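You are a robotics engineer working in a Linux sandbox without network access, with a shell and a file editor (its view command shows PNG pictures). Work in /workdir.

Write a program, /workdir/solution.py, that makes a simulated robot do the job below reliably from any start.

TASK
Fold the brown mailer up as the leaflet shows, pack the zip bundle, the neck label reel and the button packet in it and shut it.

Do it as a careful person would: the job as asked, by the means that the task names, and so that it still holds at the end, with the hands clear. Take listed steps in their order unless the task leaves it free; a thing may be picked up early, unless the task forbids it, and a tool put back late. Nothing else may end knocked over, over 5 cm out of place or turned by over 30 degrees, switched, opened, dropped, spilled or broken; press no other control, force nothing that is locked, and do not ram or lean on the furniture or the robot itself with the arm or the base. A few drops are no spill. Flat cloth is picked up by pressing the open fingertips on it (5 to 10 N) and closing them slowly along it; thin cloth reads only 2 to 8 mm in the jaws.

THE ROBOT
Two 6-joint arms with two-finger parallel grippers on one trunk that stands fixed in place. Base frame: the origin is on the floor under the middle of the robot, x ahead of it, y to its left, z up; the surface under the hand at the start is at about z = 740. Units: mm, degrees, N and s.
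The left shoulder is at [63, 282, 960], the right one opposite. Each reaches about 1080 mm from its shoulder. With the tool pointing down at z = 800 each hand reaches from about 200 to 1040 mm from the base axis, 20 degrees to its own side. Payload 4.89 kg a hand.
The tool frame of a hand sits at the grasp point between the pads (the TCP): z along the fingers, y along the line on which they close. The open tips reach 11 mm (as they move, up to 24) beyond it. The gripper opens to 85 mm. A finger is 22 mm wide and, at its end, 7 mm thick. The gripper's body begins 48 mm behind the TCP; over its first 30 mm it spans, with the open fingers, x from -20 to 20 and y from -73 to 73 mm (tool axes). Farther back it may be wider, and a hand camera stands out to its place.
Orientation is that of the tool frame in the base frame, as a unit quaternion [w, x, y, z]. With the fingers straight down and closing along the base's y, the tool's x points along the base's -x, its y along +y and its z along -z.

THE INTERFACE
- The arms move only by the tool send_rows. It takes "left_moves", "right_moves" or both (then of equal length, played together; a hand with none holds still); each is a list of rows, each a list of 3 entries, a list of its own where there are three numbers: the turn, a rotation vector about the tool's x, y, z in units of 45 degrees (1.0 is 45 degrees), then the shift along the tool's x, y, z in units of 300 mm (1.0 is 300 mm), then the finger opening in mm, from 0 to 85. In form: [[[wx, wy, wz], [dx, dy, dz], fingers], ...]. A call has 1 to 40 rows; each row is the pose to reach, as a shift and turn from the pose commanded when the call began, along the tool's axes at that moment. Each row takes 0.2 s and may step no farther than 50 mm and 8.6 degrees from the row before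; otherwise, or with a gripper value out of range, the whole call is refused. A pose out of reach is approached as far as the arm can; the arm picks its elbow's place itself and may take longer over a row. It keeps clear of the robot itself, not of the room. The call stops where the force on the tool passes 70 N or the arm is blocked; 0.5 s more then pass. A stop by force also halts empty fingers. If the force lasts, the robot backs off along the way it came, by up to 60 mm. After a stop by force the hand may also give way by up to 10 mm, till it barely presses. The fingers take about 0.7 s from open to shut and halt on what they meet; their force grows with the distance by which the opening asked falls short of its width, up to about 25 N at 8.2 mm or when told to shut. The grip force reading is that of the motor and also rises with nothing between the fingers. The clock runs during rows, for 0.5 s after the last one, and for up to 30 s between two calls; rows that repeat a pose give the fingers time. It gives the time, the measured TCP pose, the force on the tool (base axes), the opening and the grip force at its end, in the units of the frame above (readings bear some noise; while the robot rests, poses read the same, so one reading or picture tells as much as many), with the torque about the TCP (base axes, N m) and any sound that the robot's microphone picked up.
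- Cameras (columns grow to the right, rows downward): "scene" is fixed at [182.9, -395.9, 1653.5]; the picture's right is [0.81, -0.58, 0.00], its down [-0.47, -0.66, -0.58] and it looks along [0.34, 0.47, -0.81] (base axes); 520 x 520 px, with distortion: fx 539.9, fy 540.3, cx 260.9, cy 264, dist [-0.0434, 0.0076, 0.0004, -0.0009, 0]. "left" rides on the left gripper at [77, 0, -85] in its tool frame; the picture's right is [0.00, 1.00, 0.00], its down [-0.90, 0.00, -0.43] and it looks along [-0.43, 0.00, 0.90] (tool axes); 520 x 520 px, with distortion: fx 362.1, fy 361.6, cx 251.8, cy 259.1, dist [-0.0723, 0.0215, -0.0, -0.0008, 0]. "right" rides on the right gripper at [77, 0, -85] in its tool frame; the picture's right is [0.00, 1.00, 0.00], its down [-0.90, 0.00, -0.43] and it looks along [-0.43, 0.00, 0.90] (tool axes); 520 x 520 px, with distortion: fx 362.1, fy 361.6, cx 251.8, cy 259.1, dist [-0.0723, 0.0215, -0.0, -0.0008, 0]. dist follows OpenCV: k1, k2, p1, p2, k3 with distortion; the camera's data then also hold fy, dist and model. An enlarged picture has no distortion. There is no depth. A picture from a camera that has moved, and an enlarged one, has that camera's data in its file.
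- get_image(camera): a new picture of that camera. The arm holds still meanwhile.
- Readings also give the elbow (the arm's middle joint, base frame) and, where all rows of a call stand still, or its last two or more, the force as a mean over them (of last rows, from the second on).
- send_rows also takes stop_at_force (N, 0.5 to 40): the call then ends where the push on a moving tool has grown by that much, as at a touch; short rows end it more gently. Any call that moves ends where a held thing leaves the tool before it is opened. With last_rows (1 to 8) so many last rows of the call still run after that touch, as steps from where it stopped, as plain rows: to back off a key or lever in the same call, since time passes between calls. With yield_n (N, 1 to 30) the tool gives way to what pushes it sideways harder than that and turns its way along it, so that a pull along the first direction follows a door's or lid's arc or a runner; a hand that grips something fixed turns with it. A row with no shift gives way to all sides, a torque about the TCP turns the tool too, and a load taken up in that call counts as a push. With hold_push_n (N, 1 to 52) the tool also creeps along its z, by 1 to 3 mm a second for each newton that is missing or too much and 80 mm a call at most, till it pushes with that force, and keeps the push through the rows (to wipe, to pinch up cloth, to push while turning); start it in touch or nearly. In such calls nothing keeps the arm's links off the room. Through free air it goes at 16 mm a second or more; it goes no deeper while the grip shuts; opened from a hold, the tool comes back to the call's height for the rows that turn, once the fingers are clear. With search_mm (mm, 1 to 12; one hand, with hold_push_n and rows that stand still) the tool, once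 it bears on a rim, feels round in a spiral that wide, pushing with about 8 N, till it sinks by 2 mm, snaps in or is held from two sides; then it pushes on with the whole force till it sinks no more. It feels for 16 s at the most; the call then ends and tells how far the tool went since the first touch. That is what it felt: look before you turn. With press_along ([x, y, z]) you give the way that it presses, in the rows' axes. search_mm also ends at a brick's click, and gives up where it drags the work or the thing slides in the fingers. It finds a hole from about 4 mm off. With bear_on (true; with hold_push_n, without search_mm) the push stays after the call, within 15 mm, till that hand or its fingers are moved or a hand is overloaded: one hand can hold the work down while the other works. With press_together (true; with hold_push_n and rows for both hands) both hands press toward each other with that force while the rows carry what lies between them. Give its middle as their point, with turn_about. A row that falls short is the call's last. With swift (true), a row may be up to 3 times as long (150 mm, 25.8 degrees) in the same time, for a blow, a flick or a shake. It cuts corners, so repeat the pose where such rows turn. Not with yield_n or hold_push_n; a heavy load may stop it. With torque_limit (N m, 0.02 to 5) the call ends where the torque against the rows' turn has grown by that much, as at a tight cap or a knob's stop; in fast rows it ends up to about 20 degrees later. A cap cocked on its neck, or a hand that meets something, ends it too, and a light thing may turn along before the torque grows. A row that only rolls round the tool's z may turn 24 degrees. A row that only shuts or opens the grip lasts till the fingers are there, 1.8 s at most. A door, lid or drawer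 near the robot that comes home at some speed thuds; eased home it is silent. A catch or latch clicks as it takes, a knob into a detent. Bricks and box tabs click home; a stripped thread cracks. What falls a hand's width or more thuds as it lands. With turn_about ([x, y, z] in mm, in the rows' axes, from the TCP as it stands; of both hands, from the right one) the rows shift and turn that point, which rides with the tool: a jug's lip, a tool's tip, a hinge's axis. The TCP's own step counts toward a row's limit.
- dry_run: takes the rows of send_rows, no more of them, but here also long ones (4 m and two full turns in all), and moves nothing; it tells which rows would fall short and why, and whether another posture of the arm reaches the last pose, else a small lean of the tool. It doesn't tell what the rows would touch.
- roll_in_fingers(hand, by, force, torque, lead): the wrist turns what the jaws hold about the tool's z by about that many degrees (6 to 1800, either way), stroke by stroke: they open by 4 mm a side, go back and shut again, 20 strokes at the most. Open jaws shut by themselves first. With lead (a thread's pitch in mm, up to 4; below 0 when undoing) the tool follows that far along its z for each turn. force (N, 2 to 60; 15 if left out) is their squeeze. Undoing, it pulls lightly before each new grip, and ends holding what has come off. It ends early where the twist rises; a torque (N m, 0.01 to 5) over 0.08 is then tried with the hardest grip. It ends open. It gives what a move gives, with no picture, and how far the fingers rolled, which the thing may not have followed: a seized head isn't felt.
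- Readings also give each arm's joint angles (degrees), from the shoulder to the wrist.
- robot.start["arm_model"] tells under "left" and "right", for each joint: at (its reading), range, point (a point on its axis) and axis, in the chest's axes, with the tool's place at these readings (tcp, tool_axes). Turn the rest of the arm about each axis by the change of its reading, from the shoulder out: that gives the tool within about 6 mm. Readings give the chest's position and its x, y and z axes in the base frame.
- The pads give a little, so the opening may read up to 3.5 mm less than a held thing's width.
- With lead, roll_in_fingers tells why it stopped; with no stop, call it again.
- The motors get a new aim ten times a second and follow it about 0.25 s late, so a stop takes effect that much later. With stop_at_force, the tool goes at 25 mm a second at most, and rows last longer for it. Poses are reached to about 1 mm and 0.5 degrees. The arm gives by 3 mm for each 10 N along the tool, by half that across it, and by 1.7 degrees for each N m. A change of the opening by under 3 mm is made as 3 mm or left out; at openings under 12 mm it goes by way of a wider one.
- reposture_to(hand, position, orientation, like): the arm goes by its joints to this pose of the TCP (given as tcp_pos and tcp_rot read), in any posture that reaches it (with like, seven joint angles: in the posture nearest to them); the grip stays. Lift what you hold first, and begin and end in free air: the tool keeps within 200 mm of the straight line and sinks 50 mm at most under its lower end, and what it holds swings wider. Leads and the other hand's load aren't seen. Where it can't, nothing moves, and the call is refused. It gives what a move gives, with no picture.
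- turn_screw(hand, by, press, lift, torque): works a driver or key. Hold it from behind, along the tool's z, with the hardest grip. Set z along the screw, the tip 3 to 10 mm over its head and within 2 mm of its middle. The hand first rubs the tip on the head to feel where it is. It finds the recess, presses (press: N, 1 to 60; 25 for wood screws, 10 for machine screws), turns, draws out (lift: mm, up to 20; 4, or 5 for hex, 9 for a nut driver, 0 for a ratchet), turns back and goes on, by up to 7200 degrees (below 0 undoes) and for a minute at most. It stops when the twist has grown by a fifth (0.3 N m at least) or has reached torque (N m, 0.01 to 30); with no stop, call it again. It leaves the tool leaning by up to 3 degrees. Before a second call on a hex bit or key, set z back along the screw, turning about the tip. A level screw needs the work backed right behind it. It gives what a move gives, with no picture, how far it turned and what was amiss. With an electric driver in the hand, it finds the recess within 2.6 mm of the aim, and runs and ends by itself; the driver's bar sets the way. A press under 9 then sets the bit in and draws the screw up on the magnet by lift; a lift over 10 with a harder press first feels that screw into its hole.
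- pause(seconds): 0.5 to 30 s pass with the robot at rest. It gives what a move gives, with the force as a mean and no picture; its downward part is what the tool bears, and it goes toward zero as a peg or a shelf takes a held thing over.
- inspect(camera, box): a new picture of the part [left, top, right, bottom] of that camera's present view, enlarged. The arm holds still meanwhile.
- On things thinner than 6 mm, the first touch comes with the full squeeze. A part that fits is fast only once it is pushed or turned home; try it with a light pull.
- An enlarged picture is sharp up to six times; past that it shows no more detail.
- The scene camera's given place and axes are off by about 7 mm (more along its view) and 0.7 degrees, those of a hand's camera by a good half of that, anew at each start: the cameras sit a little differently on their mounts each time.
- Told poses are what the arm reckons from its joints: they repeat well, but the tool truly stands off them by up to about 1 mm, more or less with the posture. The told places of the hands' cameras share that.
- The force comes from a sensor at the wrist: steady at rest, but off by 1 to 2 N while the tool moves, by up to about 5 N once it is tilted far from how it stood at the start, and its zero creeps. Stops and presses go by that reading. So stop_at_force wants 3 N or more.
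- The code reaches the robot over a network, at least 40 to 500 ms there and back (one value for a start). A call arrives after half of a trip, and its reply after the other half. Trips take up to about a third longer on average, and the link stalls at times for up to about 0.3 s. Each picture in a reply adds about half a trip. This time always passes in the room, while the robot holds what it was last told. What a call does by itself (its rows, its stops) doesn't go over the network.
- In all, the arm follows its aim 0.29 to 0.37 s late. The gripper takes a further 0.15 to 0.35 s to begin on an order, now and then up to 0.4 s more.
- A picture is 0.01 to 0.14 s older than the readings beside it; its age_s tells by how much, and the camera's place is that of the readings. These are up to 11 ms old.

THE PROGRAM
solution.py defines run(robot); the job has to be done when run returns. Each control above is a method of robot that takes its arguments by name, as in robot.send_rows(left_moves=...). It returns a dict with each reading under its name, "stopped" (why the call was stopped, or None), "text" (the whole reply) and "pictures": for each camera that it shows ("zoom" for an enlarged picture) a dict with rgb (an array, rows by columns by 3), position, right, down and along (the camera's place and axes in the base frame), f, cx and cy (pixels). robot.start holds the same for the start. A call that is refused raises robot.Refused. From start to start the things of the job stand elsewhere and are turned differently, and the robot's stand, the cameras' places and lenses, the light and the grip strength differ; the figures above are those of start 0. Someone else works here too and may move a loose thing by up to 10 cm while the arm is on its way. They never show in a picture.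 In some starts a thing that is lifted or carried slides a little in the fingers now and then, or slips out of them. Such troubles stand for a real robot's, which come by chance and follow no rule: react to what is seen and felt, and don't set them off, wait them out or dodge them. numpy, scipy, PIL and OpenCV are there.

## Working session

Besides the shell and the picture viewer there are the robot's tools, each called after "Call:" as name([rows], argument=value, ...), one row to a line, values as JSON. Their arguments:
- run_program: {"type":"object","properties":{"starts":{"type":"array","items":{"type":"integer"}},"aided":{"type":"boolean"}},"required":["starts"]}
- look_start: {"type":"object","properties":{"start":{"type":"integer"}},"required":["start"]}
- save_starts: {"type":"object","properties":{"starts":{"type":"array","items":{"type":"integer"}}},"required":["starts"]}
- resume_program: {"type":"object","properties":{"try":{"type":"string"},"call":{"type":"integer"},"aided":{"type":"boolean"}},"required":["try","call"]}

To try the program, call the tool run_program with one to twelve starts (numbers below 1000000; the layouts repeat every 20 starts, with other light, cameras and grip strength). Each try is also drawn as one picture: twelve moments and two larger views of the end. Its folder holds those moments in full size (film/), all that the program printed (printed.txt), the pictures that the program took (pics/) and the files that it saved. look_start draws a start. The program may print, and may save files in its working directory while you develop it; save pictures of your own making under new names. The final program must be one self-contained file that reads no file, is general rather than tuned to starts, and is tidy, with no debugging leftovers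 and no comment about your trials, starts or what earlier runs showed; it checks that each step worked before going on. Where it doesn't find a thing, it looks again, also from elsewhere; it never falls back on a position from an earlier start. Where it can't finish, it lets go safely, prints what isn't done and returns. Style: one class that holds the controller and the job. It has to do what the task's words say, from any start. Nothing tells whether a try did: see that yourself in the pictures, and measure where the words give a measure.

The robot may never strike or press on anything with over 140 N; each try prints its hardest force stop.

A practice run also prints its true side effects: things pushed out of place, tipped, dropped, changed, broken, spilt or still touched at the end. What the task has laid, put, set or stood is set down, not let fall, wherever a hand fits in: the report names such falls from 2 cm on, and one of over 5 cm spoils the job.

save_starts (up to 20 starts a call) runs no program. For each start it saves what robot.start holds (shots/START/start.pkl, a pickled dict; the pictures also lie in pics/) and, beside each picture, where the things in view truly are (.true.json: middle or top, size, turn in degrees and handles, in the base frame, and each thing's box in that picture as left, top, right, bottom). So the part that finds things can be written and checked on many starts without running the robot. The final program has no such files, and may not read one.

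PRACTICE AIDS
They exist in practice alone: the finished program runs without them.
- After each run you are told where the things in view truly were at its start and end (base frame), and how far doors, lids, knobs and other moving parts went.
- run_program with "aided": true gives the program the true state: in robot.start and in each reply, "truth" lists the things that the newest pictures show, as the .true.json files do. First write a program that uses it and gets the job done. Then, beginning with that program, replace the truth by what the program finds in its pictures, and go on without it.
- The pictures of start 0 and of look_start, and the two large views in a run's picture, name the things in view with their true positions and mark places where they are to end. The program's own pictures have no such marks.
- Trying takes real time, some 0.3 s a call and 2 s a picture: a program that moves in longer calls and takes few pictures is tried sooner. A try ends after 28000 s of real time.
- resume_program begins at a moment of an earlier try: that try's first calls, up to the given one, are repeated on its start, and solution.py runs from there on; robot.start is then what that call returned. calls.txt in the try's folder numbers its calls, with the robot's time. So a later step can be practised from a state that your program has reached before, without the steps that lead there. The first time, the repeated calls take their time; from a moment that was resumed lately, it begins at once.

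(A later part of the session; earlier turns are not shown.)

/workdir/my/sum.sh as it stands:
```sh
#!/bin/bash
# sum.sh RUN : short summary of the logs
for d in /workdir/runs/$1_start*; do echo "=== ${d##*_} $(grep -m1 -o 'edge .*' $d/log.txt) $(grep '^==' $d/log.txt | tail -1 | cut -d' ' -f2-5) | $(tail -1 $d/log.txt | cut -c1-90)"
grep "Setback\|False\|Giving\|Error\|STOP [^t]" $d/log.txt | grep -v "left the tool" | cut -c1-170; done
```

Call:
run_program(starts=[36,40,41,42,45,46,47,49,51,52,54,57], aided=true)

```text
start 36: the program ran to its end; ended at 628 s after 315 calls; force stops 0; side effects: none; picture: runs/031_start36/film.png
truly, at the start (base frame, mm): brown mailer middle [426.0, 113.0, 741.0], turned -96.0 degrees; zip bundle middle [618.0, 430.0, 748.0], turned -19.0 degrees; brown mailer inside top [430.0, 113.0, 743.0], turned -96.0 degrees; neck label reel middle [422.0, -244.0, 748.0], turned 61.0 degrees; button packet middle [508.0, -197.0, 748.0], turned -57.0 degrees; brown mailer right inner wall middle [404.0, -92.0, 741.0], turned to 0.0 degrees (shut 90.0, open 0.0); brown mailer right back ear middle [502.0, -10.0, 741.0], turned to 0.0 degrees (shut 90.0, open 0.0); brown mailer right lid wing middle [591.0, -13.0, 741.0], turned to 0.0 degrees (shut 90.0, open 0.0); brown mailer right wall top middle [408.0, -54.0, 741.0], turned to 0.0 degrees (shut 90.0, open 0.0); brown mailer right outer wall middle [413.0, -15.0, 741.0], turned to -0.0 degrees (shut 90.0, open 0.0); brown mailer left inner wall middle [448.0, 318.0, 741.0], turned to 0.0 degrees (shut 90.0, open 0.0); brown mailer left wall top middle [444.0, 280.0, 741.0], turned to 0.0 degrees (shut 90.0, open 0.0); brown mailer left back ear middle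 [526.0, 217.0, 741.0], turned to 0.0 degrees (shut 90.0, open 0.0); brown mailer left lid wing middle [613.0, 202.0, 741.0], turned to 0.0 degrees (shut 90.0, open 0.0); brown mailer right front ear middle [326.0, 9.0, 741.0], turned to -0.0 degrees (shut 90.0, open 0.0); brown mailer left outer wall middle [440.0, 241.0, 741.0], turned to -0.0 degrees (shut 90.0, open 0.0)
truly, at the end (base frame, mm): brown mailer left wall top middle [446.0, 92.0, 813.0], turned to 90.0 degrees (shut 90.0, open 0.0); brown mailer right wall top middle [446.0, -88.0, 813.0], turned to 85.9 degrees (shut 90.0, open 0.0); brown mailer left lid wing middle [448.0, 84.0, 784.0], turned to 89.9 degrees (shut 90.0, open 0.0); brown mailer right lid wing middle [448.0, -80.0, 784.0], turned to 89.2 degrees (shut 90.0, open 0.0); brown mailer lid middle [446.0, 2.0, 810.0], turned to 91.4 degrees (shut 90.0, open 0.0); brown mailer left outer wall middle [446.0, 95.0, 777.0], turned to 89.6 degrees (shut 90.0, open 0.0); brown mailer right outer wall middle [446.0, -92.0, 777.0], turned to 89.6 degrees (shut 90.0, open 0.0); brown mailer right inner wall middle [446.0, -84.0, 778.0], turned to 93.5 degrees (shut 90.0, open 0.0); brown mailer left inner wall middle [446.0, 88.0, 778.0], turned to 89.4 degrees (shut 90.0, open 0.0); brown mailer back wall middle [499.0, 2.0, 777.0], turned to 91.1 degrees (shut 90.0, open 0.0); brown mailer front wall middle [392.0, 2.0, 777.0], turned to 89.3 degrees (shut 90.0, open 0.0); brown mailer tuck flap middle [395.0, 2.0, 776.0], turned to 88.2 degrees (shut 90.0, open 0.0)
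truly, parts that move: brown mailer right inner wall turns from 90 (shut) to 0 (open) degrees: 0 at the start, 0 to 109.1 on the way, 93.5 at the end; brown mailer right back ear turns from 90 (shut) to 0 (open) degrees: 0 at the start, -1 to 144.1 on the way, 89.5 at the end; brown mailer right lid wing turns from 90 (shut) to 0 (open) degrees: 0 at the start, 0 to 155.4 on the way, 89.2 at the end; brown mailer right wall top turns from 90 (shut) to 0 (open) degrees: 0 at the start, -0.1 to 99.3 on the way, 85.9 at the end; brown mailer right outer wall turns from 90 (shut) to 0 (open) degrees: -0 at the start, -0 to 90.3 on the way, 89.6 at the end; brown mailer left inner wall turns from 90 (shut) to 0 (open) degrees: 0 at the start, 0 to 101.9 on the way, 89.4 at the end; brown mailer left wall top turns from 90 (shut) to 0 (open) degrees: 0 at the start, 0 to 90.3 on the way, 90 at the end; brown mailer left back ear turns from 90 (shut) to 0 (open) degrees: 0 at the start, -4.9 to 146.7 on the way, 89.5 at the end

start 40: the program ran to its end; ended at 876 s after 399 calls; force stops 0; side effects: none; picture: runs/031_start40/film.png
truly, at the start (base frame, mm): brown mailer middle [533.0, 40.0, 741.0], turned -79.0 degrees; zip bundle middle [602.0, 370.0, 748.0], turned -114.0 degrees; brown mailer inside top [537.0, 41.0, 743.0], turned -79.0 degrees; neck label reel middle [576.0, -384.0, 748.0], turned 61.0 degrees; button packet middle [453.0, -226.0, 748.0], turned 0.0 degrees; brown mailer left inner wall middle [493.0, 242.0, 741.0], turned to 0.0 degrees (shut 90.0, open 0.0); brown mailer left wall top middle [501.0, 205.0, 741.0], turned to 0.0 degrees (shut 90.0, open 0.0); brown mailer left outer wall middle [508.0, 167.0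, 741.0], turned to -0.0 degrees (shut 90.0, open 0.0); brown mailer left back ear middle [597.0, 169.0, 741.0], turned to 0.0 degrees (shut 90.0, open 0.0); brown mailer left lid wing middle [686.0, 181.0, 741.0], turned to 0.0 degrees (shut 90.0, open 0.0); brown mailer left front ear middle [425.0, 135.0, 741.0], turned to -0.0 degrees (shut 90.0, open 0.0); brown mailer back wall middle [621.0, 57.0, 741.0], turned to -0.0 degrees (shut 90.0, open 0.0); brown mailer right inner wall middle [573.0, -162.0, 741.0], turned to 0.0 degrees (shut 90.0, open 0.0); brown mailer lid middle [707.0, 74.0, 741.0], turned to -0.0 degrees (shut 90.0, open 0.0); brown mailer front wall middle [446.0, 23.0, 741.0], turned to 0.0 degrees (shut 90.0, open 0.0); brown mailer right wall top middle [566.0, -125.0, 741.0], turned to 0.0 degrees (shut 90.0, open 0.0)
truly, at the end (base frame, mm): brown mailer middle [515.0, -1.0, 741.0], turned -98.0 degrees; zip bundle middle [496.0, 6.0, 751.0], turned 81.0 degrees; button packet middle [542.0, 31.0, 751.0], turned 82.0 degrees; brown mailer left lid wing middle [522.0, 81.0, 821.0], turned to 91.4 degrees (shut 90.0, open 0.0); brown mailer tuck flap middle [453.0, 9.0, 862.0], turned to 54.0 degrees (shut 90.0, open 0.0); brown mailer right lid wing middle [499.0, -81.0, 821.0], turned to 89.9 degrees (shut 90.0, open 0.0); brown mailer left wall top middle [528.0, 89.0, 813.0], turned to 88.6 degrees (shut 90.0, open 0.0); brown mailer right wall top middle [502.0, -90.0, 812.0], turned to 90.6 degrees (shut 90.0, open 0.0); brown mailer lid middle [525.0, -2.0, 842.0], turned to 54.2 degrees (shut 90.0, open 0.0); brown mailer left outer wall middle [529.0, 92.0, 777.0], turned to 89.6 degrees (shut 90.0, open 0.0); brown mailer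 left inner wall middle [528.0, 85.0, 778.0], turned to 90.8 degrees (shut 90.0, open 0.0); brown mailer right outer wall middle [502.0, -93.0, 777.0], turned to 89.6 degrees (shut 90.0, open 0.0); brown mailer back wall middle [568.0, -8.0, 777.0], turned to 91.0 degrees (shut 90.0, open 0.0); brown mailer front wall middle [462.0, 7.0, 777.0], turned to 90.8 degrees (shut 90.0, open 0.0)
truly, parts that move: brown mailer left inner wall turns from 90 (shut) to 0 (open) degrees: 0 at the start, 0 to 109.6 on the way, 90.8 at the end; brown mailer left wall top turns from 90 (shut) to 0 (open) degrees: 0 at the start, 0 to 89 on the way, 88.6 at the end; brown mailer left outer wall turns from 90 (shut) to 0 (open) degrees: -0 at the start, -0 to 90.6 on the way, 89.6 at the end; brown mailer left back ear turns from 90 (shut) to 0 (open) degrees: 0 at the start, -4.8 to 146 on the way, 89.5 at the end; brown mailer left lid wing turns from 90 (shut) to 0 (open) degrees: 0 at the start, 0 to 159 on the way, 91.4 at the end; brown mailer left front ear turns from 90 (shut) to 0 (open) degrees: -0 at the start, -7.2 to 146.8 on the way, 89.5 at the end; brown mailer back wall turns from 90 (shut) to 0 (open) degrees: -0 at the start, -0 to 91.1 on the way, 91 at the end; brown mailer right inner wall turns from 90 (shut) to 0 (open) degrees: 0 at the start, 0 to 107.5 on the way, 88.8 at the end

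start 41: the program ran to its end; ended at 529 s after 227 calls; force stops 0; side effects: none; picture: runs/031_start41/film.png
truly, at the start (base frame, mm): brown mailer middle [522.0, 35.0, 741.0], turned -99.0 degrees; zip bundle middle [428.0, 400.0, 748.0], turned 126.0 degrees; brown mailer inside top [526.0, 34.0, 743.0], turned -99.0 degrees; brown mailer left inner wall middle [553.0, 238.0, 741.0], turned to 0.0 degrees (shut 90.0, open 0.0); brown mailer left back ear middle [626.0, 134.0, 741.0], turned to 0.0 degrees (shut 90.0, open 0.0); brown mailer left lid wing middle [713.0, 115.0, 741.0], turned to 0.0 degrees (shut 90.0, open 0.0); brown mailer left wall top middle [547.0, 201.0, 741.0], turned to 0.0 degrees (shut 90.0, open 0.0); brown mailer left outer wall middle [542.0, 162.0, 741.0], turned to -0.0 degrees (shut 90.0, open 0.0); mailer leaflet middle [924.0, 67.0, 873.0], turned -96.0 degrees; brown mailer back wall middle [611.0, 21.0, 741.0], turned to -0.0 degrees (shut 90.0, open 0.0); brown mailer lid middle [698.0, 8.0, 741.0], turned to -0.0 degrees (shut 90.0, open 0.0); brown mailer left front ear middle [452.0, 160.0, 741.0], turned to -0.0 degrees (shut 90.0, open 0.0); brown mailer right lid wing middle [681.0, -99.0, 741.0], turned to 0.0 degrees (shut 90.0, open 0.0); brown mailer tuck flap middle [781.0, -5.0, 741.0], turned to -0.0 degrees (shut 90.0, open 0.0); brown mailer right back ear middle [592.0, -91.0, 741.0], turned to 0.0 degrees (shut 90.0, open 0.0); brown mailer front wall middle [434.0, 48.0, 741.0], turned to 0.0 degrees (shut 90.0, open 0.0)
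truly, at the end (base frame, mm): brown mailer middle [494.0, -1.0, 741.0], turned -90.0 degrees; zip bundle middle [428.0, 400.0, 748.0], turned 126.0 degrees; brown mailer inside top [498.0, -1.0, 743.0], turned -90.0 degrees; neck label reel middle [603.0, -390.0, 748.0], turned -63.0 degrees; button packet middle [501.0, -391.0, 748.0], turned 90.0 degrees; brown mailer tuck flap middle [585.0, -1.0, 946.0], turned to -0.4 degrees (shut 90.0, open 0.0); brown mailer left lid wing middle [569.0, 107.0, 863.0], turned to 1.2 degrees (shut 90.0, open 0.0); brown mailer right lid wing middle [570.0, -110.0, 863.0], turned to 0.0 degrees (shut 90.0, open 0.0); brown mailer lid middle [570.0, -1.0, 863.0], turned to 0.3 degrees (shut 90.0, open 0.0); brown mailer left inner wall middle [493.0, 102.0, 812.0], turned to 66.2 degrees (shut 90.0, open 0.0); brown mailer left wall top middle [493.0, 136.0, 800.0], turned to 48.2 degrees (shut 90.0, open 0.0); brown mailer left back ear middle [530.0, 91.0, 779.0], turned to 83.6 degrees (shut 90.0, open 0.0); brown mailer left front ear middle [458.0, 91.0, 779.0], turned to 83.7 degrees (shut 90.0, open 0.0); brown mailer right back ear middle [554.0, -115.0, 775.0], turned to -0.2 degrees (shut 90.0, open 0.0); brown mailer left outer wall middle [493.0, 115.0, 769.0], turned to 50.6 degrees (shut 90.0, open 0.0); brown mailer right front ear middle [435.0, -116.0, 775.0], turned to -0.9 degrees (shut 90.0, open 0.0)
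truly, parts that move: brown mailer left inner wall turns from 90 (shut) to 0 (open) degrees: 0 at the start, 0 to 110.6 on the way, 66.2 at the end; brown mailer left back ear turns from 90 (shut) to 0 (open) degrees: 0 at the start, -4.6 to 146.1 on the way, 83.6 at the end; brown mailer left lid wing turns from 90 (shut) to 0 (open) degrees: 0 at the start, 0 to 1.3 on the way, 1.2 at the end; brown mailer left wall top turns from 90 (shut) to 0 (open) degrees: 0 at the start, -0.2 to 87.3 on the way, 48.2 at the end; brown mailer left outer wall turns from 90 (shut) to 0 (open) degrees: -0 at the start, -0 to 90.5 on the way, 50.6 at the end; brown mailer back wall turns from 90 (shut) to 0 (open) degrees: -0 at the start, -0 to 87.3 on the way, 79.6 at the end; brown mailer lid turns from 90 (shut) to 0 (open) degrees: -0 at the start, -0 to 13.5 on the way, 0.3 at the end; brown mailer left front ear turns from 90 (shut) to 0 (open) degrees: -0 at the start, -6.2 to 144.8 on the way, 83.7 at the end

start 42: the program ran to its end; ended at 709 s after 335 calls; force stops 0; side effects: none; picture: runs/031_start42/film.png
truly, at the start (base frame, mm): brown mailer middle [615.0, 96.0, 741.0], turned -94.0 degrees; zip bundle middle [563.0, 473.0, 748.0], turned -61.0 degrees; brown mailer inside top [619.0, 96.0, 743.0], turned -94.0 degrees; neck label reel middle [551.0, -208.0, 748.0], turned -70.0 degrees; button packet middle [657.0, -311.0, 748.0], turned -179.0 degrees; brown mailer right inner wall middle [602.0, -109.0, 741.0], turned to 0.0 degrees (shut 90.0, open 0.0); brown mailer right wall top middle [604.0, -71.0, 741.0], turned to 0.0 degrees (shut 90.0, open 0.0); brown mailer right outer wall middle [607.0, -32.0, 741.0],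 turned to -0.0 degrees (shut 90.0, open 0.0); brown mailer right front ear middle [520.0, -12.0, 741.0], turned to -0.0 degrees (shut 90.0, open 0.0); brown mailer right back ear middle [696.0, -23.0, 741.0], turned to 0.0 degrees (shut 90.0, open 0.0); brown mailer left inner wall middle [629.0, 302.0, 741.0], turned to 0.0 degrees (shut 90.0, open 0.0); brown mailer left wall top middle [626.0, 264.0, 741.0], turned to 0.0 degrees (shut 90.0, open 0.0); brown mailer left outer wall middle [623.0, 225.0, 741.0], turned to -0.0 degrees (shut 90.0, open 0.0); brown mailer right lid wing middle [785.0, -23.0, 741.0], turned to 0.0 degrees (shut 90.0, open 0.0); brown mailer left back ear middle [710.0, 204.0, 741.0], turned to 0.0 degrees (shut 90.0, open 0.0); brown mailer left front ear middle [535.0, 216.0, 741.0], turned to -0.0 degrees (shut 90.0, open 0.0)
truly, at the end (base frame, mm): brown mailer right wall top middle [556.0, -91.0, 812.0], turned to 90.5 degrees (shut 90.0, open 0.0); brown mailer left wall top middle [556.0, 89.0, 813.0], turned to 88.1 degrees (shut 90.0, open 0.0); brown mailer right lid wing middle [558.0, -83.0, 784.0], turned to 90.2 degrees (shut 90.0, open 0.0); brown mailer left lid wing middle [558.0, 81.0, 784.0], turned to 90.5 degrees (shut 90.0, open 0.0); brown mailer lid middle [556.0, -1.0, 810.0], turned to 91.4 degrees (shut 90.0, open 0.0); brown mailer right outer wall middle [556.0, -94.0, 777.0], turned to 89.6 degrees (shut 90.0, open 0.0); brown mailer right inner wall middle [556.0, -87.0, 778.0], turned to 88.9 degrees (shut 90.0, open 0.0); brown mailer left outer wall middle [556.0, 93.0, 777.0], turned to 89.6 degrees (shut 90.0, open 0.0); brown mailer left inner wall middle [556.0, 86.0, 778.0], turned to 91.3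 degrees (shut 90.0, open 0.0); brown mailer back wall middle [609.0, -1.0, 777.0], turned to 91.1 degrees (shut 90.0, open 0.0); brown mailer front wall middle [501.0, -1.0, 777.0], turned to 89.3 degrees (shut 90.0, open 0.0); brown mailer tuck flap middle [504.0, -1.0, 776.0], turned to 88.2 degrees (shut 90.0, open 0.0)
truly, parts that move: brown mailer right inner wall turns from 90 (shut) to 0 (open) degrees: 0 at the start, 0 to 101.7 on the way, 88.9 at the end; brown mailer right wall top turns from 90 (shut) to 0 (open) degrees: 0 at the start, 0 to 99.5 on the way, 90.5 at the end; brown mailer right outer wall turns from 90 (shut) to 0 (open) degrees: -0 at the start, -0 to 90.4 on the way, 89.6 at the end; brown mailer right front ear turns from 90 (shut) to 0 (open) degrees: -0 at the start, -8.3 to 146.3 on the way, 89.5 at the end; brown mailer right back ear turns from 90 (shut) to 0 (open) degrees: 0 at the start, -1 to 146.8 on the way, 89.5 at the end; brown mailer left inner wall turns from 90 (shut) to 0 (open) degrees: 0 at the start, 0 to 109.8 on the way, 91.3 at the end; brown mailer left wall top turns from 90 (shut) to 0 (open) degrees: 0 at the start, -0.1 to 88.4 on the way, 88.1 at the end; brown mailer left outer wall turns from 90 (shut) to 0 (open) degrees: -0 at the start, -0 to 90.4 on the way, 89.6 at the end

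start 45: the program ran to its end; ended at 655 s after 316 calls; force stops 0; side effects: none; picture: runs/031_start45/film.png
truly, at the start (base frame, mm): brown mailer middle [506.0, -3.0, 741.0], turned -79.0 degrees; zip bundle middle [540.0, 438.0, 748.0], turned 164.0 degrees; brown mailer inside top [510.0, -2.0, 743.0], turned -79.0 degrees; neck label reel middle [591.0, -331.0, 748.0], turned 176.0 degrees; button packet middle [637.0, -247.0, 748.0], turned 100.0 degrees; brown mailer right inner wall middle [544.0, -206.0, 741.0], turned to 0.0 degrees (shut 90.0, open 0.0); brown mailer right wall top middle [537.0, -168.0, 741.0], turned to 0.0 degrees (shut 90.0, open 0.0); brown mailer right outer wall middle [530.0, -130.0, 741.0], turned to -0.0 degrees (shut 90.0, open 0.0); brown mailer right back ear middle [614.0, -99.0, 741.0], turned to 0.0 degrees (shut 90.0, open 0.0); brown mailer right lid wing middle [700.0, -77.0, 741.0], turned to 0.0 degrees (shut 90.0, open 0.0); brown mailer right front ear middle [440.0, -131.0, 741.0], turned to -0.0 degrees (shut 90.0, open 0.0); brown mailer left inner wall middle [468.0, 199.0, 741.0], turned to 0.0 degrees (shut 90.0, open 0.0); brown mailer left wall top middle [475.0, 162.0, 741.0], turned to 0.0 degrees (shut 90.0, open 0.0); brown mailer left outer wall middle [482.0, 124.0, 741.0], turned to -0.0 degrees (shut 90.0, open 0.0); brown mailer left back ear middle [572.0, 125.0, 741.0], turned to 0.0 degrees (shut 90.0, open 0.0); brown mailer back wall middle [594.0, 13.0, 741.0], turned to -0.0 degrees (shut 90.0, open 0.0)
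truly, at the end (base frame, mm): brown mailer left wall top middle [519.0, 89.0, 813.0], turned to 86.9 degrees (shut 90.0, open 0.0); brown mailer right wall top middle [519.0, -91.0, 813.0], turned to 90.1 degrees (shut 90.0, open 0.0); brown mailer right lid wing middle [521.0, -83.0, 784.0], turned to 90.3 degrees (shut 90.0, open 0.0); brown mailer left lid wing middle [521.0, 81.0, 784.0], turned to 89.7 degrees (shut 90.0, open 0.0); brown mailer lid middle [519.0, -1.0, 810.0], turned to 91.4 degrees (shut 90.0, open 0.0); brown mailer right outer wall middle [519.0, -94.0, 777.0], turned to 89.6 degrees (shut 90.0, open 0.0); brown mailer left outer wall middle [519.0, 93.0, 777.0], turned to 89.6 degrees (shut 90.0, open 0.0); brown mailer left inner wall middle [519.0, 86.0, 778.0], turned to 92.5 degrees (shut 90.0, open 0.0); brown mailer right inner wall middle [519.0, -87.0, 778.0], turned to 89.3 degrees (shut 90.0, open 0.0); brown mailer back wall middle [572.0, -1.0, 777.0], turned to 91.1 degrees (shut 90.0, open 0.0); brown mailer front wall middle [464.0, -1.0, 777.0], turned to 89.3 degrees (shut 90.0, open 0.0); brown mailer tuck flap middle [468.0, -1.0, 776.0], turned to 88.2 degrees (shut 90.0, open 0.0)
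truly, parts that move: brown mailer right inner wall turns from 90 (shut) to 0 (open) degrees: 0 at the start, 0 to 109.8 on the way, 89.3 at the end; brown mailer right wall top turns from 90 (shut) to 0 (open) degrees: 0 at the start, 0 to 99.6 on the way, 90.1 at the end; brown mailer right outer wall turns from 90 (shut) to 0 (open) degrees: -0 at the start, -0 to 90.4 on the way, 89.6 at the end; brown mailer right back ear turns from 90 (shut) to 0 (open) degrees: 0 at the start, -1 to 147.5 on the way, 89.5 at the end; brown mailer right lid wing turns from 90 (shut) to 0 (open) degrees: 0 at the start, 0 to 157.9 on the way, 90.3 at the end; brown mailer right front ear turns from 90 (shut) to 0 (open) degrees: -0 at the start, -6.7 to 146.2 on the way, 89.5 at the end; brown mailer left inner wall turns from 90 (shut) to 0 (open) degrees: 0 at the start, 0 to 109.8 on the way, 92.5 at the end; brown mailer left wall top turns from 90 (shut) to 0 (open) degrees: 0 at the start, -0.3 to 87.7 on the way, 86.9 at the end

start 46: the program ran to its end; ended at 540 s after 268 calls; force stops 0; side effects: none; picture: runs/031_start46/film.png
truly, at the start (base frame, mm): brown mailer middle [457.0, 30.0, 741.0], turned -71.0 degrees; zip bundle middle [480.0, 335.0, 748.0], turned -152.0 degrees; brown mailer inside top [461.0, 32.0, 743.0], turned -71.0 degrees; neck label reel middle [658.0, -230.0, 748.0], turned -2.0 degrees; button packet middle [653.0, -349.0, 748.0], turned -161.0 degrees; brown mailer left lid wing middle [588.0, 191.0, 741.0], turned to 0.0 degrees (shut 90.0, open 0.0); brown mailer tuck flap middle [704.0, 118.0, 741.0], turned to -0.0 degrees (shut 90.0, open 0.0); brown mailer left back ear middle [502.0, 167.0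, 741.0], turned to 0.0 degrees (shut 90.0, open 0.0); brown mailer lid middle [625.0, 89.0, 741.0], turned to -0.0 degrees (shut 90.0, open 0.0); brown mailer right inner wall middle [526.0, -164.0, 741.0], turned to 0.0 degrees (shut 90.0, open 0.0); brown mailer back wall middle [542.0, 60.0, 741.0], turned to -0.0 degrees (shut 90.0, open 0.0); brown mailer left outer wall middle [414.0, 152.0, 741.0], turned to -0.0 degrees (shut 90.0, open 0.0); brown mailer left wall top middle [401.0, 189.0, 741.0], turned to 0.0 degrees (shut 90.0, open 0.0); mailer leaflet middle [923.0, 94.0, 873.0], turned -87.0 degrees; brown mailer right wall top middle [513.0, -128.0, 741.0], turned to 0.0 degrees (shut 90.0, open 0.0); brown mailer left inner wall middle [389.0, 225.0, 741.0], turned to 0.0 degrees (shut 90.0, open 0.0)
truly, at the end (base frame, mm): brown mailer middle [494.0, 0.0, 741.0], turned -90.0 degrees; zip bundle middle [447.0, 390.0, 748.0], turned 179.0 degrees; brown mailer inside top [498.0, 0.0, 743.0], turned -90.0 degrees; neck label reel middle [500.0, -390.0, 748.0], turned 33.0 degrees; button packet middle [653.0, -349.0, 748.0], turned -161.0 degrees; brown mailer tuck flap middle [549.0, 0.0, 949.0], turned to -0.2 degrees (shut 90.0, open 0.0); brown mailer left lid wing middle [549.0, 108.0, 864.0], turned to 1.2 degrees (shut 90.0, open 0.0); brown mailer right lid wing middle [549.0, -109.0, 864.0], turned to 0.6 degrees (shut 90.0, open 0.0); brown mailer lid middle [549.0, 0.0, 865.0], turned to 0.6 degrees (shut 90.0, open 0.0); brown mailer right wall top middle [494.0, -90.0, 812.0], turned to 90.5 degrees (shut 90.0, open 0.0); brown mailer left wall top middle [494.0, 90.0, 813.0], turned to 88.3 degrees (shut 90.0, open 0.0); brown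 mailer right outer wall middle [494.0, -94.0, 777.0], turned to 89.6 degrees (shut 90.0, open 0.0); brown mailer left outer wall middle [494.0, 93.0, 777.0], turned to 89.6 degrees (shut 90.0, open 0.0); brown mailer right inner wall middle [494.0, -87.0, 778.0], turned to 88.9 degrees (shut 90.0, open 0.0); brown mailer left inner wall middle [494.0, 86.0, 778.0], turned to 91.2 degrees (shut 90.0, open 0.0); brown mailer left back ear middle [525.0, 90.0, 776.0], turned to 89.5 degrees (shut 90.0, open 0.0)
truly, parts that move: brown mailer left lid wing turns from 90 (shut) to 0 (open) degrees: 0 at the start, 0 to 1.3 on the way, 1.2 at the end; brown mailer tuck flap turns from 90 (shut) to 0 (open) degrees: -0 at the start, -0.2 to 1.8 on the way, -0.2 at the end; brown mailer left back ear turns from 90 (shut) to 0 (open) degrees: 0 at the start, -4.4 to 146.3 on the way, 89.5 at the end; brown mailer lid turns from 90 (shut) to 0 (open) degrees: -0 at the start, -0.1 to 12.8 on the way, 0.6 at the end; brown mailer right inner wall turns from 90 (shut) to 0 (open) degrees: 0 at the start, 0 to 105 on the way, 88.9 at the end; brown mailer back wall turns from 90 (shut) to 0 (open) degrees: -0 at the start, -0 to 89.7 on the way, 89.3 at the end; brown mailer left outer wall turns from 90 (shut) to 0 (open) degrees: -0 at the start, -1.7 to 90.4 on the way, 89.6 at the end; brown mailer left wall top turns from 90 (shut) to 0 (open) degrees: 0 at the start, -0.3 to 88.5 on the way, 88.3 at the end

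start 47: the program ran to its end; ended at 810 s after 327 calls; force stops 0; side effects: none; picture: runs/031_start47/film.png
truly, at the start (base frame, mm): brown mailer middle [523.0, -47.0, 741.0], turned -71.0 degrees; zip bundle middle [545.0, 291.0, 748.0], turned 82.0 degrees; brown mailer inside top [527.0, -45.0, 743.0], turned -71.0 degrees; neck label reel middle [494.0, -296.0, 748.0], turned -2.0 degrees; button packet middle [773.0, -183.0, 748.0], turned 158.0 degrees; brown mailer left lid wing middle [656.0, 113.0, 741.0], turned to 0.0 degrees (shut 90.0, open 0.0); brown mailer left back ear middle [570.0, 90.0, 741.0], turned to 0.0 degrees (shut 90.0, open 0.0); brown mailer right inner wall middle [590.0, -241.0, 741.0], turned to 0.0 degrees (shut 90.0, open 0.0); brown mailer right wall top middle [578.0, -205.0, 741.0], turned to 0.0 degrees (shut 90.0, open 0.0); brown mailer left inner wall middle [456.0, 148.0, 741.0], turned to 0.0 degrees (shut 90.0, open 0.0); brown mailer left wall top middle [469.0, 112.0, 741.0], turned to 0.0 degrees (shut 90.0, open 0.0); brown mailer lid middle [691.0, 11.0, 741.0], turned to -0.0 degrees (shut 90.0, open 0.0); brown mailer right front ear middle [477.0, -183.0, 741.0], turned to -0.0 degrees (shut 90.0, open 0.0); brown mailer left outer wall middle [481.0, 75.0, 741.0], turned to -0.0 degrees (shut 90.0, open 0.0); brown mailer right outer wall middle [565.0, -169.0, 741.0], turned to -0.0 degrees (shut 90.0, open 0.0); brown mailer tuck flap middle [771.0, 39.0, 741.0], turned to -0.0 degrees (shut 90.0, open 0.0)
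truly, at the end (base frame, mm): brown mailer right wall top middle [522.0, -90.0, 813.0], turned to 89.7 degrees (shut 90.0, open 0.0); brown mailer left wall top middle [521.0, 91.0, 813.0], turned to 87.7 degrees (shut 90.0, open 0.0); brown mailer right lid wing middle [524.0, -81.0, 784.0], turned to 90.2 degrees (shut 90.0, open 0.0); brown mailer left lid wing middle [523.0, 82.0, 784.0], turned to 90.7 degrees (shut 90.0, open 0.0); brown mailer lid middle [522.0, 0.0, 810.0], turned to 91.4 degrees (shut 90.0, open 0.0); brown mailer right outer wall middle [522.0, -93.0, 777.0], turned to 89.6 degrees (shut 90.0, open 0.0); brown mailer left outer wall middle [521.0, 94.0, 777.0], turned to 89.6 degrees (shut 90.0, open 0.0); brown mailer right inner wall middle [522.0, -86.0, 778.0], turned to 89.8 degrees (shut 90.0, open 0.0); brown mailer left inner wall middle [521.0, 87.0, 778.0], turned to 91.7 degrees (shut 90.0, open 0.0); brown mailer back wall middle [575.0, 1.0, 777.0], turned to 91.1 degrees (shut 90.0, open 0.0); brown mailer front wall middle [467.0, 0.0, 777.0], turned to 89.3 degrees (shut 90.0, open 0.0); brown mailer tuck flap middle [470.0, 0.0, 776.0], turned to 88.2 degrees (shut 90.0, open 0.0)
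truly, parts that move: brown mailer left lid wing turns from 90 (shut) to 0 (open) degrees: 0 at the start, 0 to 156.5 on the way, 90.7 at the end; brown mailer left back ear turns from 90 (shut) to 0 (open) degrees: 0 at the start, -4.7 to 145.8 on the way, 89.5 at the end; brown mailer right inner wall turns from 90 (shut) to 0 (open) degrees: 0 at the start, 0 to 109.5 on the way, 89.8 at the end; brown mailer right wall top turns from 90 (shut) to 0 (open) degrees: 0 at the start, 0 to 99.5 on the way, 89.7 at the end; brown mailer left inner wall turns from 90 (shut) to 0 (open) degrees: 0 at the start, 0 to 103.9 on the way, 91.7 at the end; brown mailer left wall top turns from 90 (shut) to 0 (open) degrees: 0 at the start, 0 to 88.2 on the way, 87.7 at the end; brown mailer lid turns from 90 (shut) to 0 (open) degrees: -0 at the start, -1.4 to 91.5 on the way, 91.4 at the end; brown mailer right front ear turns from 90 (shut) to 0 (open) degrees: -0 at the start, -6.8 to 147.2 on the way, 89.5 at the end

start 49: the program ran to its end; ended at 677 s after 332 calls; force stops 0; side effects: none; picture: runs/031_start49/film.png
truly, at the start (base frame, mm): brown mailer middle [511.0, 72.0, 741.0], turned -111.0 degrees; zip bundle middle [644.0, 397.0, 748.0], turned 139.0 degrees; brown mailer inside top [515.0, 71.0, 743.0], turned -111.0 degrees; neck label reel middle [669.0, -229.0, 748.0], turned 96.0 degrees; button packet middle [698.0, -305.0, 748.0], turned 173.0 degrees; brown mailer left inner wall middle [584.0, 265.0, 741.0], turned to 0.0 degrees (shut 90.0, open 0.0); brown mailer left wall top middle [570.0, 229.0, 741.0], turned to 0.0 degrees (shut 90.0, open 0.0); brown mailer left outer wall middle [557.0, 193.0, 741.0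], turned to -0.0 degrees (shut 90.0, open 0.0); brown mailer left back ear middle [634.0, 147.0, 741.0], turned to 0.0 degrees (shut 90.0, open 0.0); brown mailer left front ear middle [469.0, 210.0, 741.0], turned to -0.0 degrees (shut 90.0, open 0.0); brown mailer left lid wing middle [715.0, 111.0, 741.0], turned to 0.0 degrees (shut 90.0, open 0.0); brown mailer back wall middle [595.0, 40.0, 741.0], turned to -0.0 degrees (shut 90.0, open 0.0); brown mailer front wall middle [427.0, 104.0, 741.0], turned to 0.0 degrees (shut 90.0, open 0.0); brown mailer lid middle [677.0, 9.0, 741.0], turned to -0.0 degrees (shut 90.0, open 0.0); brown mailer right lid wing middle [638.0, -92.0, 741.0], turned to 0.0 degrees (shut 90.0, open 0.0); brown mailer right back ear middle [553.0, -66.0, 741.0], turned to 0.0 degrees (shut 90.0, open 0.0)
truly, at the end (base frame, mm): brown mailer left wall top middle [520.0, 89.0, 813.0], turned to 79.9 degrees (shut 90.0, open 0.0); brown mailer right wall top middle [519.0, -91.0, 812.0], turned to 90.6 degrees (shut 90.0, open 0.0); brown mailer left lid wing middle [522.0, 81.0, 784.0], turned to 91.0 degrees (shut 90.0, open 0.0); brown mailer right lid wing middle [521.0, -82.0, 784.0], turned to 91.6 degrees (shut 90.0, open 0.0); brown mailer lid middle [520.0, -1.0, 810.0], turned to 91.4 degrees (shut 90.0, open 0.0); brown mailer left inner wall middle [520.0, 85.0, 779.0], turned to 99.5 degrees (shut 90.0, open 0.0); brown mailer left outer wall middle [520.0, 93.0, 777.0], turned to 89.7 degrees (shut 90.0, open 0.0); brown mailer right outer wall middle [519.0, -94.0, 777.0], turned to 89.6 degrees (shut 90.0, open 0.0); brown mailer right inner wall middle [519.0, -87.0, 778.0], turned to 88.8 degrees (shut 90.0, open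 0.0); brown mailer back wall middle [573.0, -1.0, 777.0], turned to 91.1 degrees (shut 90.0, open 0.0); brown mailer front wall middle [465.0, -1.0, 777.0], turned to 89.3 degrees (shut 90.0, open 0.0); brown mailer tuck flap middle [468.0, -1.0, 776.0], turned to 88.2 degrees (shut 90.0, open 0.0)
truly, parts that move: brown mailer left inner wall turns from 90 (shut) to 0 (open) degrees: 0 at the start, 0 to 108.3 on the way, 99.5 at the end; brown mailer left wall top turns from 90 (shut) to 0 (open) degrees: 0 at the start, -0.2 to 83.6 on the way, 79.9 at the end; brown mailer left outer wall turns from 90 (shut) to 0 (open) degrees: -0 at the start, -0.2 to 90.4 on the way, 89.7 at the end; brown mailer left back ear turns from 90 (shut) to 0 (open) degrees: 0 at the start, -4.6 to 144.2 on the way, 89.5 at the end; brown mailer left front ear turns from 90 (shut) to 0 (open) degrees: -0 at the start, -6.4 to 144.4 on the way, 89.5 at the end; brown mailer left lid wing turns from 90 (shut) to 0 (open) degrees: 0 at the start, 0 to 158.7 on the way, 91 at the end; brown mailer back wall turns from 90 (shut) to 0 (open) degrees: -0 at the start, -0 to 91.1 on the way, 91.1 at the end; brown mailer front wall turns from 90 (shut) to 0 (open) degrees: 0 at the start, 0 to 138.2 on the way, 89.3 at the end

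start 51: the program ran to its end; ended at 749 s after 316 calls; force stops 0; side effects: none; picture: runs/031_start51/film.png
truly, at the start (base frame, mm): brown mailer middle [526.0, 107.0, 741.0], turned -89.0 degrees; zip bundle middle [701.0, 404.0, 748.0], turned -130.0 degrees; brown mailer inside top [530.0, 107.0, 743.0], turned -89.0 degrees; neck label reel middle [500.0, -201.0, 748.0], turned 53.0 degrees; button packet middle [667.0, -169.0, 748.0], turned -62.0 degrees; brown mailer left inner wall middle [523.0, 313.0, 741.0], turned to 0.0 degrees (shut 90.0, open 0.0); brown mailer left wall top middle [523.0, 275.0, 741.0], turned to 0.0 degrees (shut 90.0, open 0.0); brown mailer left outer wall middle [524.0, 236.0, 741.0], turned to -0.0 degrees (shut 90.0, open 0.0); brown mailer left front ear middle [436.0, 219.0, 741.0], turned to -0.0 degrees (shut 90.0, open 0.0); brown mailer left back ear middle [612.0, 222.0, 741.0], turned to 0.0 degrees (shut 90.0, open 0.0); brown mailer right inner wall middle [530.0, -99.0, 741.0], turned to 0.0 degrees (shut 90.0, open 0.0); brown mailer right lid wing middle [705.0, 1.0, 741.0], turned to 0.0 degrees (shut 90.0, open 0.0); brown mailer right back ear middle [616.0, -6.0, 741.0], turned to 0.0 degrees (shut 90.0, open 0.0); brown mailer right wall top middle [529.0, -61.0, 741.0], turned to 0.0 degrees (shut 90.0, open 0.0); brown mailer left lid wing middle [701.0, 218.0, 741.0], turned to 0.0 degrees (shut 90.0, open 0.0); brown mailer right outer wall middle [528.0, -22.0, 741.0], turned to -0.0 degrees (shut 90.0, open 0.0)
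truly, at the end (base frame, mm): brown mailer right wall top middle [521.0, -90.0, 813.0], turned to 89.9 degrees (shut 90.0, open 0.0); brown mailer left wall top middle [520.0, 91.0, 813.0], turned to 88.1 degrees (shut 90.0, open 0.0); brown mailer right lid wing middle [523.0, -82.0, 784.0], turned to 90.2 degrees (shut 90.0, open 0.0); brown mailer left lid wing middle [522.0, 82.0, 784.0], turned to 90.8 degrees (shut 90.0, open 0.0); brown mailer lid middle [521.0, 0.0, 810.0], turned to 91.4 degrees (shut 90.0, open 0.0); brown mailer right outer wall middle [521.0, -93.0, 777.0], turned to 89.6 degrees (shut 90.0, open 0.0); brown mailer left outer wall middle [520.0, 94.0, 777.0], turned to 89.6 degrees (shut 90.0, open 0.0); brown mailer right inner wall middle [521.0, -86.0, 778.0], turned to 89.5 degrees (shut 90.0, open 0.0); brown mailer left inner wall middle [520.0, 87.0, 778.0], turned to 91.3 degrees (shut 90.0, open 0.0); brown mailer back wall middle [574.0, 1.0, 777.0], turned to 91.1 degrees (shut 90.0, open 0.0); brown mailer front wall middle [466.0, 0.0, 777.0], turned to 89.3 degrees (shut 90.0, open 0.0); brown mailer tuck flap middle [469.0, 0.0, 776.0], turned to 88.2 degrees (shut 90.0, open 0.0)
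truly, parts that move: brown mailer left inner wall turns from 90 (shut) to 0 (open) degrees: 0 at the start, 0 to 109.3 on the way, 91.3 at the end; brown mailer left wall top turns from 90 (shut) to 0 (open) degrees: 0 at the start, -0.3 to 90.1 on the way, 88.1 at the end; brown mailer left outer wall turns from 90 (shut) to 0 (open) degrees: -0 at the start, -0 to 90.4 on the way, 89.6 at the end; brown mailer left front ear turns from 90 (shut) to 0 (open) degrees: -0 at the start, -8.7 to 145.4 on the way, 89.5 at the end; brown mailer left back ear turns from 90 (shut) to 0 (open) degrees: 0 at the start, -4.7 to 145.4 on the way, 89.5 at the end; brown mailer right inner wall turns from 90 (shut) to 0 (open) degrees: 0 at the start, 0 to 109.7 on the way, 89.5 at the end; brown mailer right lid wing turns from 90 (shut) to 0 (open) degrees: 0 at the start, 0 to 156.8 on the way, 90.2 at the end; brown mailer right back ear turns from 90 (shut) to 0 (open) degrees: 0 at the start, -1 to 149.3 on the way, 89.5 at the end

start 52: the program ran to its end; ended at 798 s after 359 calls; force stops 0; side effects: none; picture: runs/031_start52/film.png
truly, at the start (base frame, mm): brown mailer middle [590.0, 130.0, 741.0], turned -104.0 degrees; zip bundle middle [762.0, 503.0, 748.0], turned -101.0 degrees; brown mailer inside top [594.0, 129.0, 743.0], turned -104.0 degrees; neck label reel middle [680.0, -332.0, 748.0], turned 172.0 degrees; button packet middle [582.0, -301.0, 748.0], turned 5.0 degrees; brown mailer right inner wall middle [540.0, -69.0, 741.0], turned to 0.0 degrees (shut 90.0, open 0.0); brown mailer left inner wall middle [641.0, 330.0, 741.0], turned to 0.0 degrees (shut 90.0, open 0.0); brown mailer right wall top middle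 [549.0, -32.0, 741.0], turned to 0.0 degrees (shut 90.0, open 0.0); brown mailer left wall top middle [631.0, 293.0, 741.0], turned to 0.0 degrees (shut 90.0, open 0.0); brown mailer left back ear middle [704.0, 219.0, 741.0], turned to 0.0 degrees (shut 90.0, open 0.0); brown mailer left outer wall middle [622.0, 255.0, 741.0], turned to -0.0 degrees (shut 90.0, open 0.0); brown mailer right outer wall middle [559.0, 5.0, 741.0], turned to -0.0 degrees (shut 90.0, open 0.0); brown mailer left lid wing middle [788.0, 192.0, 741.0], turned to 0.0 degrees (shut 90.0, open 0.0); brown mailer right back ear middle [648.0, -2.0, 741.0], turned to 0.0 degrees (shut 90.0, open 0.0); brown mailer right front ear middle [477.0, 42.0, 741.0], turned to -0.0 degrees (shut 90.0, open 0.0); brown mailer left front ear middle [533.0, 262.0, 741.0], turned to -0.0 degrees (shut 90.0, open 0.0)
truly, at the end (base frame, mm): brown mailer left wall top middle [555.0, 89.0, 813.0], turned to 87.4 degrees (shut 90.0, open 0.0); brown mailer right wall top middle [556.0, -91.0, 813.0], turned to 90.1 degrees (shut 90.0, open 0.0); brown mailer left lid wing middle [557.0, 81.0, 784.0], turned to 90.2 degrees (shut 90.0, open 0.0); brown mailer right lid wing middle [558.0, -82.0, 784.0], turned to 91.0 degrees (shut 90.0, open 0.0); brown mailer lid middle [556.0, -1.0, 810.0], turned to 91.4 degrees (shut 90.0, open 0.0); brown mailer left outer wall middle [555.0, 93.0, 777.0], turned to 89.6 degrees (shut 90.0, open 0.0); brown mailer left inner wall middle [555.0, 85.0, 778.0], turned to 92.0 degrees (shut 90.0, open 0.0); brown mailer right outer wall middle [556.0, -94.0, 777.0], turned to 89.6 degrees (shut 90.0, open 0.0); brown mailer right inner wall middle [556.0, -87.0, 778.0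], turned to 89.3 degrees (shut 90.0, open 0.0); brown mailer back wall middle [609.0, -1.0, 777.0], turned to 91.1 degrees (shut 90.0, open 0.0); brown mailer front wall middle [501.0, -1.0, 777.0], turned to 89.3 degrees (shut 90.0, open 0.0); brown mailer tuck flap middle [504.0, -1.0, 776.0], turned to 88.2 degrees (shut 90.0, open 0.0)
truly, parts that move: brown mailer right inner wall turns from 90 (shut) to 0 (open) degrees: 0 at the start, 0 to 109.8 on the way, 89.3 at the end; brown mailer left inner wall turns from 90 (shut) to 0 (open) degrees: 0 at the start, 0 to 109.7 on the way, 92 at the end; brown mailer right wall top turns from 90 (shut) to 0 (open) degrees: 0 at the start, -0.1 to 99.3 on the way, 90.1 at the end; brown mailer left wall top turns from 90 (shut) to 0 (open) degrees: 0 at the start, -0.4 to 88.4 on the way, 87.4 at the end; brown mailer left back ear turns from 90 (shut) to 0 (open) degrees: 0 at the start, -4.5 to 145.3 on the way, 89.5 at the end; brown mailer left outer wall turns from 90 (shut) to 0 (open) degrees: -0 at the start, -0 to 90.4 on the way, 89.6 at the end; brown mailer right outer wall turns from 90 (shut) to 0 (open) degrees: -0 at the start, -0 to 90.3 on the way, 89.6 at the end; brown mailer left lid wing turns from 90 (shut) to 0 (open) degrees: 0 at the start, 0 to 156.6 on the way, 90.2 at the end

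start 54: the program ran to its end; ended at 697 s after 318 calls; force stops 0; side effects: none; picture: runs/031_start54/film.png
truly, at the start (base frame, mm): brown mailer middle [489.0, 168.0, 741.0], turned -80.0 degrees; zip bundle middle [585.0, 490.0, 748.0], turned -133.0 degrees; brown mailer inside top [493.0, 168.0, 743.0], turned -80.0 degrees; neck label reel middle [462.0, -208.0, 748.0], turned 50.0 degrees; button packet middle [675.0, -11.0, 748.0], turned -162.0 degrees; brown mailer right inner wall middle [523.0, -36.0, 741.0], turned to 0.0 degrees (shut 90.0, open 0.0); brown mailer right wall top middle [517.0, 2.0, 741.0], turned to 0.0 degrees (shut 90.0, open 0.0); brown mailer right outer wall middle [510.0, 40.0, 741.0], turned to -0.0 degrees (shut 90.0, open 0.0); brown mailer right back ear middle [595.0, 70.0, 741.0], turned to 0.0 degrees (shut 90.0, open 0.0); brown mailer left lid wing middle [645.0, 304.0, 741.0], turned to 0.0 degrees (shut 90.0, open 0.0); brown mailer left back ear middle [557.0, 295.0, 741.0], turned to 0.0 degrees (shut 90.0, open 0.0); brown mailer left inner wall middle [454.0, 371.0, 741.0], turned to 0.0 degrees (shut 90.0, open 0.0); brown mailer right front ear middle [421.0, 41.0, 741.0], turned to -0.0 degrees (shut 90.0, open 0.0); brown mailer left wall top middle [461.0, 333.0, 741.0], turned to 0.0 degrees (shut 90.0, open 0.0); brown mailer right lid wing middle [681.0, 90.0, 741.0], turned to 0.0 degrees (shut 90.0, open 0.0); brown mailer left outer wall middle [467.0, 295.0, 741.0], turned to -0.0 degrees (shut 90.0, open 0.0)
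truly, at the end (base frame, mm): brown mailer right wall top middle [497.0, -88.0, 813.0], turned to 89.5 degrees (shut 90.0, open 0.0); brown mailer left wall top middle [495.0, 93.0, 813.0], turned to 88.5 degrees (shut 90.0, open 0.0); brown mailer right lid wing middle [499.0, -80.0, 784.0], turned to 89.2 degrees (shut 90.0, open 0.0); brown mailer left lid wing middle [497.0, 84.0, 784.0], turned to 90.2 degrees (shut 90.0, open 0.0); brown mailer lid middle [496.0, 3.0, 810.0], turned to 91.5 degrees (shut 90.0, open 0.0); brown mailer right outer wall middle [497.0, -91.0, 777.0], turned to 89.6 degrees (shut 90.0, open 0.0); brown mailer left outer wall middle [495.0, 96.0, 777.0], turned to 89.6 degrees (shut 90.0, open 0.0); brown mailer right inner wall middle [497.0, -84.0, 778.0], turned to 89.9 degrees (shut 90.0, open 0.0); brown mailer left inner wall middle [495.0, 89.0, 778.0], turned to 90.9 degrees (shut 90.0, open 0.0); brown mailer back wall middle [549.0, 3.0, 777.0], turned to 91.0 degrees (shut 90.0, open 0.0); brown mailer front wall middle [442.0, 2.0, 777.0], turned to 89.3 degrees (shut 90.0, open 0.0); brown mailer tuck flap middle [445.0, 2.0, 776.0], turned to 88.2 degrees (shut 90.0, open 0.0)
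truly, parts that move: brown mailer right inner wall turns from 90 (shut) to 0 (open) degrees: 0 at the start, 0 to 109.5 on the way, 89.9 at the end; brown mailer right wall top turns from 90 (shut) to 0 (open) degrees: 0 at the start, -0.1 to 99.1 on the way, 89.5 at the end; brown mailer right outer wall turns from 90 (shut) to 0 (open) degrees: -0 at the start, -0 to 90.3 on the way, 89.6 at the end; brown mailer right back ear turns from 90 (shut) to 0 (open) degrees: 0 at the start, -1 to 143.5 on the way, 89.5 at the end; brown mailer left lid wing turns from 90 (shut) to 0 (open) degrees: 0 at the start, 0 to 156.9 on the way, 90.2 at the end; brown mailer left back ear turns from 90 (shut) to 0 (open) degrees: 0 at the start, -4.8 to 146.5 on the way, 89.5 at the end; brown mailer left inner wall turns from 90 (shut) to 0 (open) degrees: 0 at the start, 0 to 109.8 on the way, 90.9 at the end; brown mailer right front ear turns from 90 (shut) to 0 (open) degrees: -0 at the start, -7.4 to 145.7 on the way, 89.5 at the end

start 57: the program ran to its end; ended at 681 s after 308 calls; force stops 0; side effects: none; picture: runs/031_start57/film.png
truly, at the start (base frame, mm): brown mailer middle [585.0, 66.0, 741.0], turned -79.0 degrees; zip bundle middle [661.0, 382.0, 748.0], turned -2.0 degrees; brown mailer inside top [589.0, 67.0, 743.0], turned -79.0 degrees; neck label reel middle [567.0, -352.0, 748.0], turned 167.0 degrees; button packet middle [585.0, -277.0, 748.0], turned -10.0 degrees; brown mailer left wall top middle [553.0, 231.0, 741.0], turned to 0.0 degrees (shut 90.0, open 0.0); brown mailer left outer wall middle [560.0, 192.0, 741.0], turned to -0.0 degrees (shut 90.0, open 0.0); brown mailer left inner wall middle [546.0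, 268.0, 741.0], turned to 0.0 degrees (shut 90.0, open 0.0); brown mailer left front ear middle [477.0, 161.0, 741.0], turned to -0.0 degrees (shut 90.0, open 0.0); brown mailer right inner wall middle [623.0, -137.0, 741.0], turned to 0.0 degrees (shut 90.0, open 0.0); brown mailer left back ear middle [650.0, 194.0, 741.0], turned to 0.0 degrees (shut 90.0, open 0.0); brown mailer right wall top middle [616.0, -99.0, 741.0], turned to 0.0 degrees (shut 90.0, open 0.0); brown mailer front wall middle [497.0, 49.0, 741.0], turned to 0.0 degrees (shut 90.0, open 0.0); brown mailer back wall middle [673.0, 83.0, 741.0], turned to -0.0 degrees (shut 90.0, open 0.0); brown mailer right outer wall middle [609.0, -61.0, 741.0], turned to -0.0 degrees (shut 90.0, open 0.0); brown mailer left lid wing middle [738.0, 206.0, 741.0], turned to 0.0 degrees (shut 90.0, open 0.0)
truly, at the end (base frame, mm): brown mailer right wall top middle [521.0, -90.0, 812.0], turned to 91.8 degrees (shut 90.0, open 0.0); brown mailer left wall top middle [520.0, 90.0, 813.0], turned to 86.7 degrees (shut 90.0, open 0.0); brown mailer right lid wing middle [523.0, -82.0, 784.0], turned to 90.4 degrees (shut 90.0, open 0.0); brown mailer left lid wing middle [522.0, 82.0, 784.0], turned to 90.2 degrees (shut 90.0, open 0.0); brown mailer lid middle [521.0, 0.0, 810.0], turned to 91.4 degrees (shut 90.0, open 0.0); brown mailer right outer wall middle [521.0, -94.0, 777.0], turned to 89.6 degrees (shut 90.0, open 0.0); brown mailer left outer wall middle [520.0, 93.0, 777.0], turned to 89.6 degrees (shut 90.0, open 0.0); brown mailer right inner wall middle [521.0, -87.0, 777.0], turned to 87.6 degrees (shut 90.0, open 0.0); brown mailer left inner wall middle [520.0, 86.0, 778.0], turned to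 92.7 degrees (shut 90.0, open 0.0); brown mailer back wall middle [574.0, 0.0, 777.0], turned to 91.1 degrees (shut 90.0, open 0.0); brown mailer front wall middle [466.0, -1.0, 777.0], turned to 89.3 degrees (shut 90.0, open 0.0); brown mailer tuck flap middle [469.0, -1.0, 776.0], turned to 88.2 degrees (shut 90.0, open 0.0)
truly, parts that move: brown mailer left wall top turns from 90 (shut) to 0 (open) degrees: 0 at the start, -0.4 to 90.6 on the way, 86.7 at the end; brown mailer left outer wall turns from 90 (shut) to 0 (open) degrees: -0 at the start, -0 to 90.5 on the way, 89.6 at the end; brown mailer left inner wall turns from 90 (shut) to 0 (open) degrees: 0 at the start, 0 to 109.9 on the way, 92.7 at the end; brown mailer left front ear turns from 90 (shut) to 0 (open) degrees: -0 at the start, -8.4 to 146.8 on the way, 89.5 at the end; brown mailer right inner wall turns from 90 (shut) to 0 (open) degrees: 0 at the start, 0 to 109.6 on the way, 87.6 at the end; brown mailer left back ear turns from 90 (shut) to 0 (open) degrees: 0 at the start, -4.6 to 147.7 on the way, 89.5 at the end; brown mailer right wall top turns from 90 (shut) to 0 (open) degrees: 0 at the start, 0 to 99.5 on the way, 91.8 at the end; brown mailer front wall turns from 90 (shut) to 0 (open) degrees: 0 at the start, 0 to 139.2 on the way, 89.3 at the end
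```

```bash
cd /workdir
my/sum.sh 031
```

```text
=== start36 edge 300.0 shut t=585 call 289 | The mailer is packed and shut.
=== start40 edge 348.0 shut t=654 call 291 | Not done: shutting the lid
RESULT shut False
RESULT shut False
RESULT shut False
RESULT shut False
RESULT shut False
=== start41 edge 348.0 close_side 1 t=204 call | Not done: closing the left side, closing the right side, packing the zip bundle, packing t
RESULT close_side 1 False
Setback: the mailer was not found as it should be
RESULT close_side 1 False
RESULT close_side 1 False
RESULT close_side 1 False
=== start42 edge 450.0 shut t=618 call 289 | The mailer is packed and shut.
RESULT shut False
Setback: injected
=== start45 edge 400.0 shut t=609 call 290 | The mailer is packed and shut.
=== start46 edge 350.0 pack zip bundle t=434 | Not done: packing the zip bundle, packing the neck label reel, packing the button packet, 
RESULT lift_back False
Setback: the zip bundle met something on its way in
Setback: the left hand fell short of its pose
Setback: the left hand fell short of its pose
Setback: the left hand fell short of its pose
Setback: the left hand fell short of its pose
=== start47 edge 400.0 shut t=754 call 301 | The mailer is packed and shut.
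=== start49 edge 398.0 shut t=630 call 305 | The mailer is packed and shut.
Setback: the zip bundle is not in the fingers
=== start51 edge 400.0 shut t=696 call 290 | The mailer is packed and shut.
=== start52 edge 450.0 shut t=749 call 333 | The mailer is packed and shut.
Setback: the neck label reel is not in the fingers
=== start54 edge 350.0 shut t=651 call 292 | The mailer is packed and shut.
=== start57 edge 400.0 shut t=632 call 282 | The mailer is packed and shut.
```

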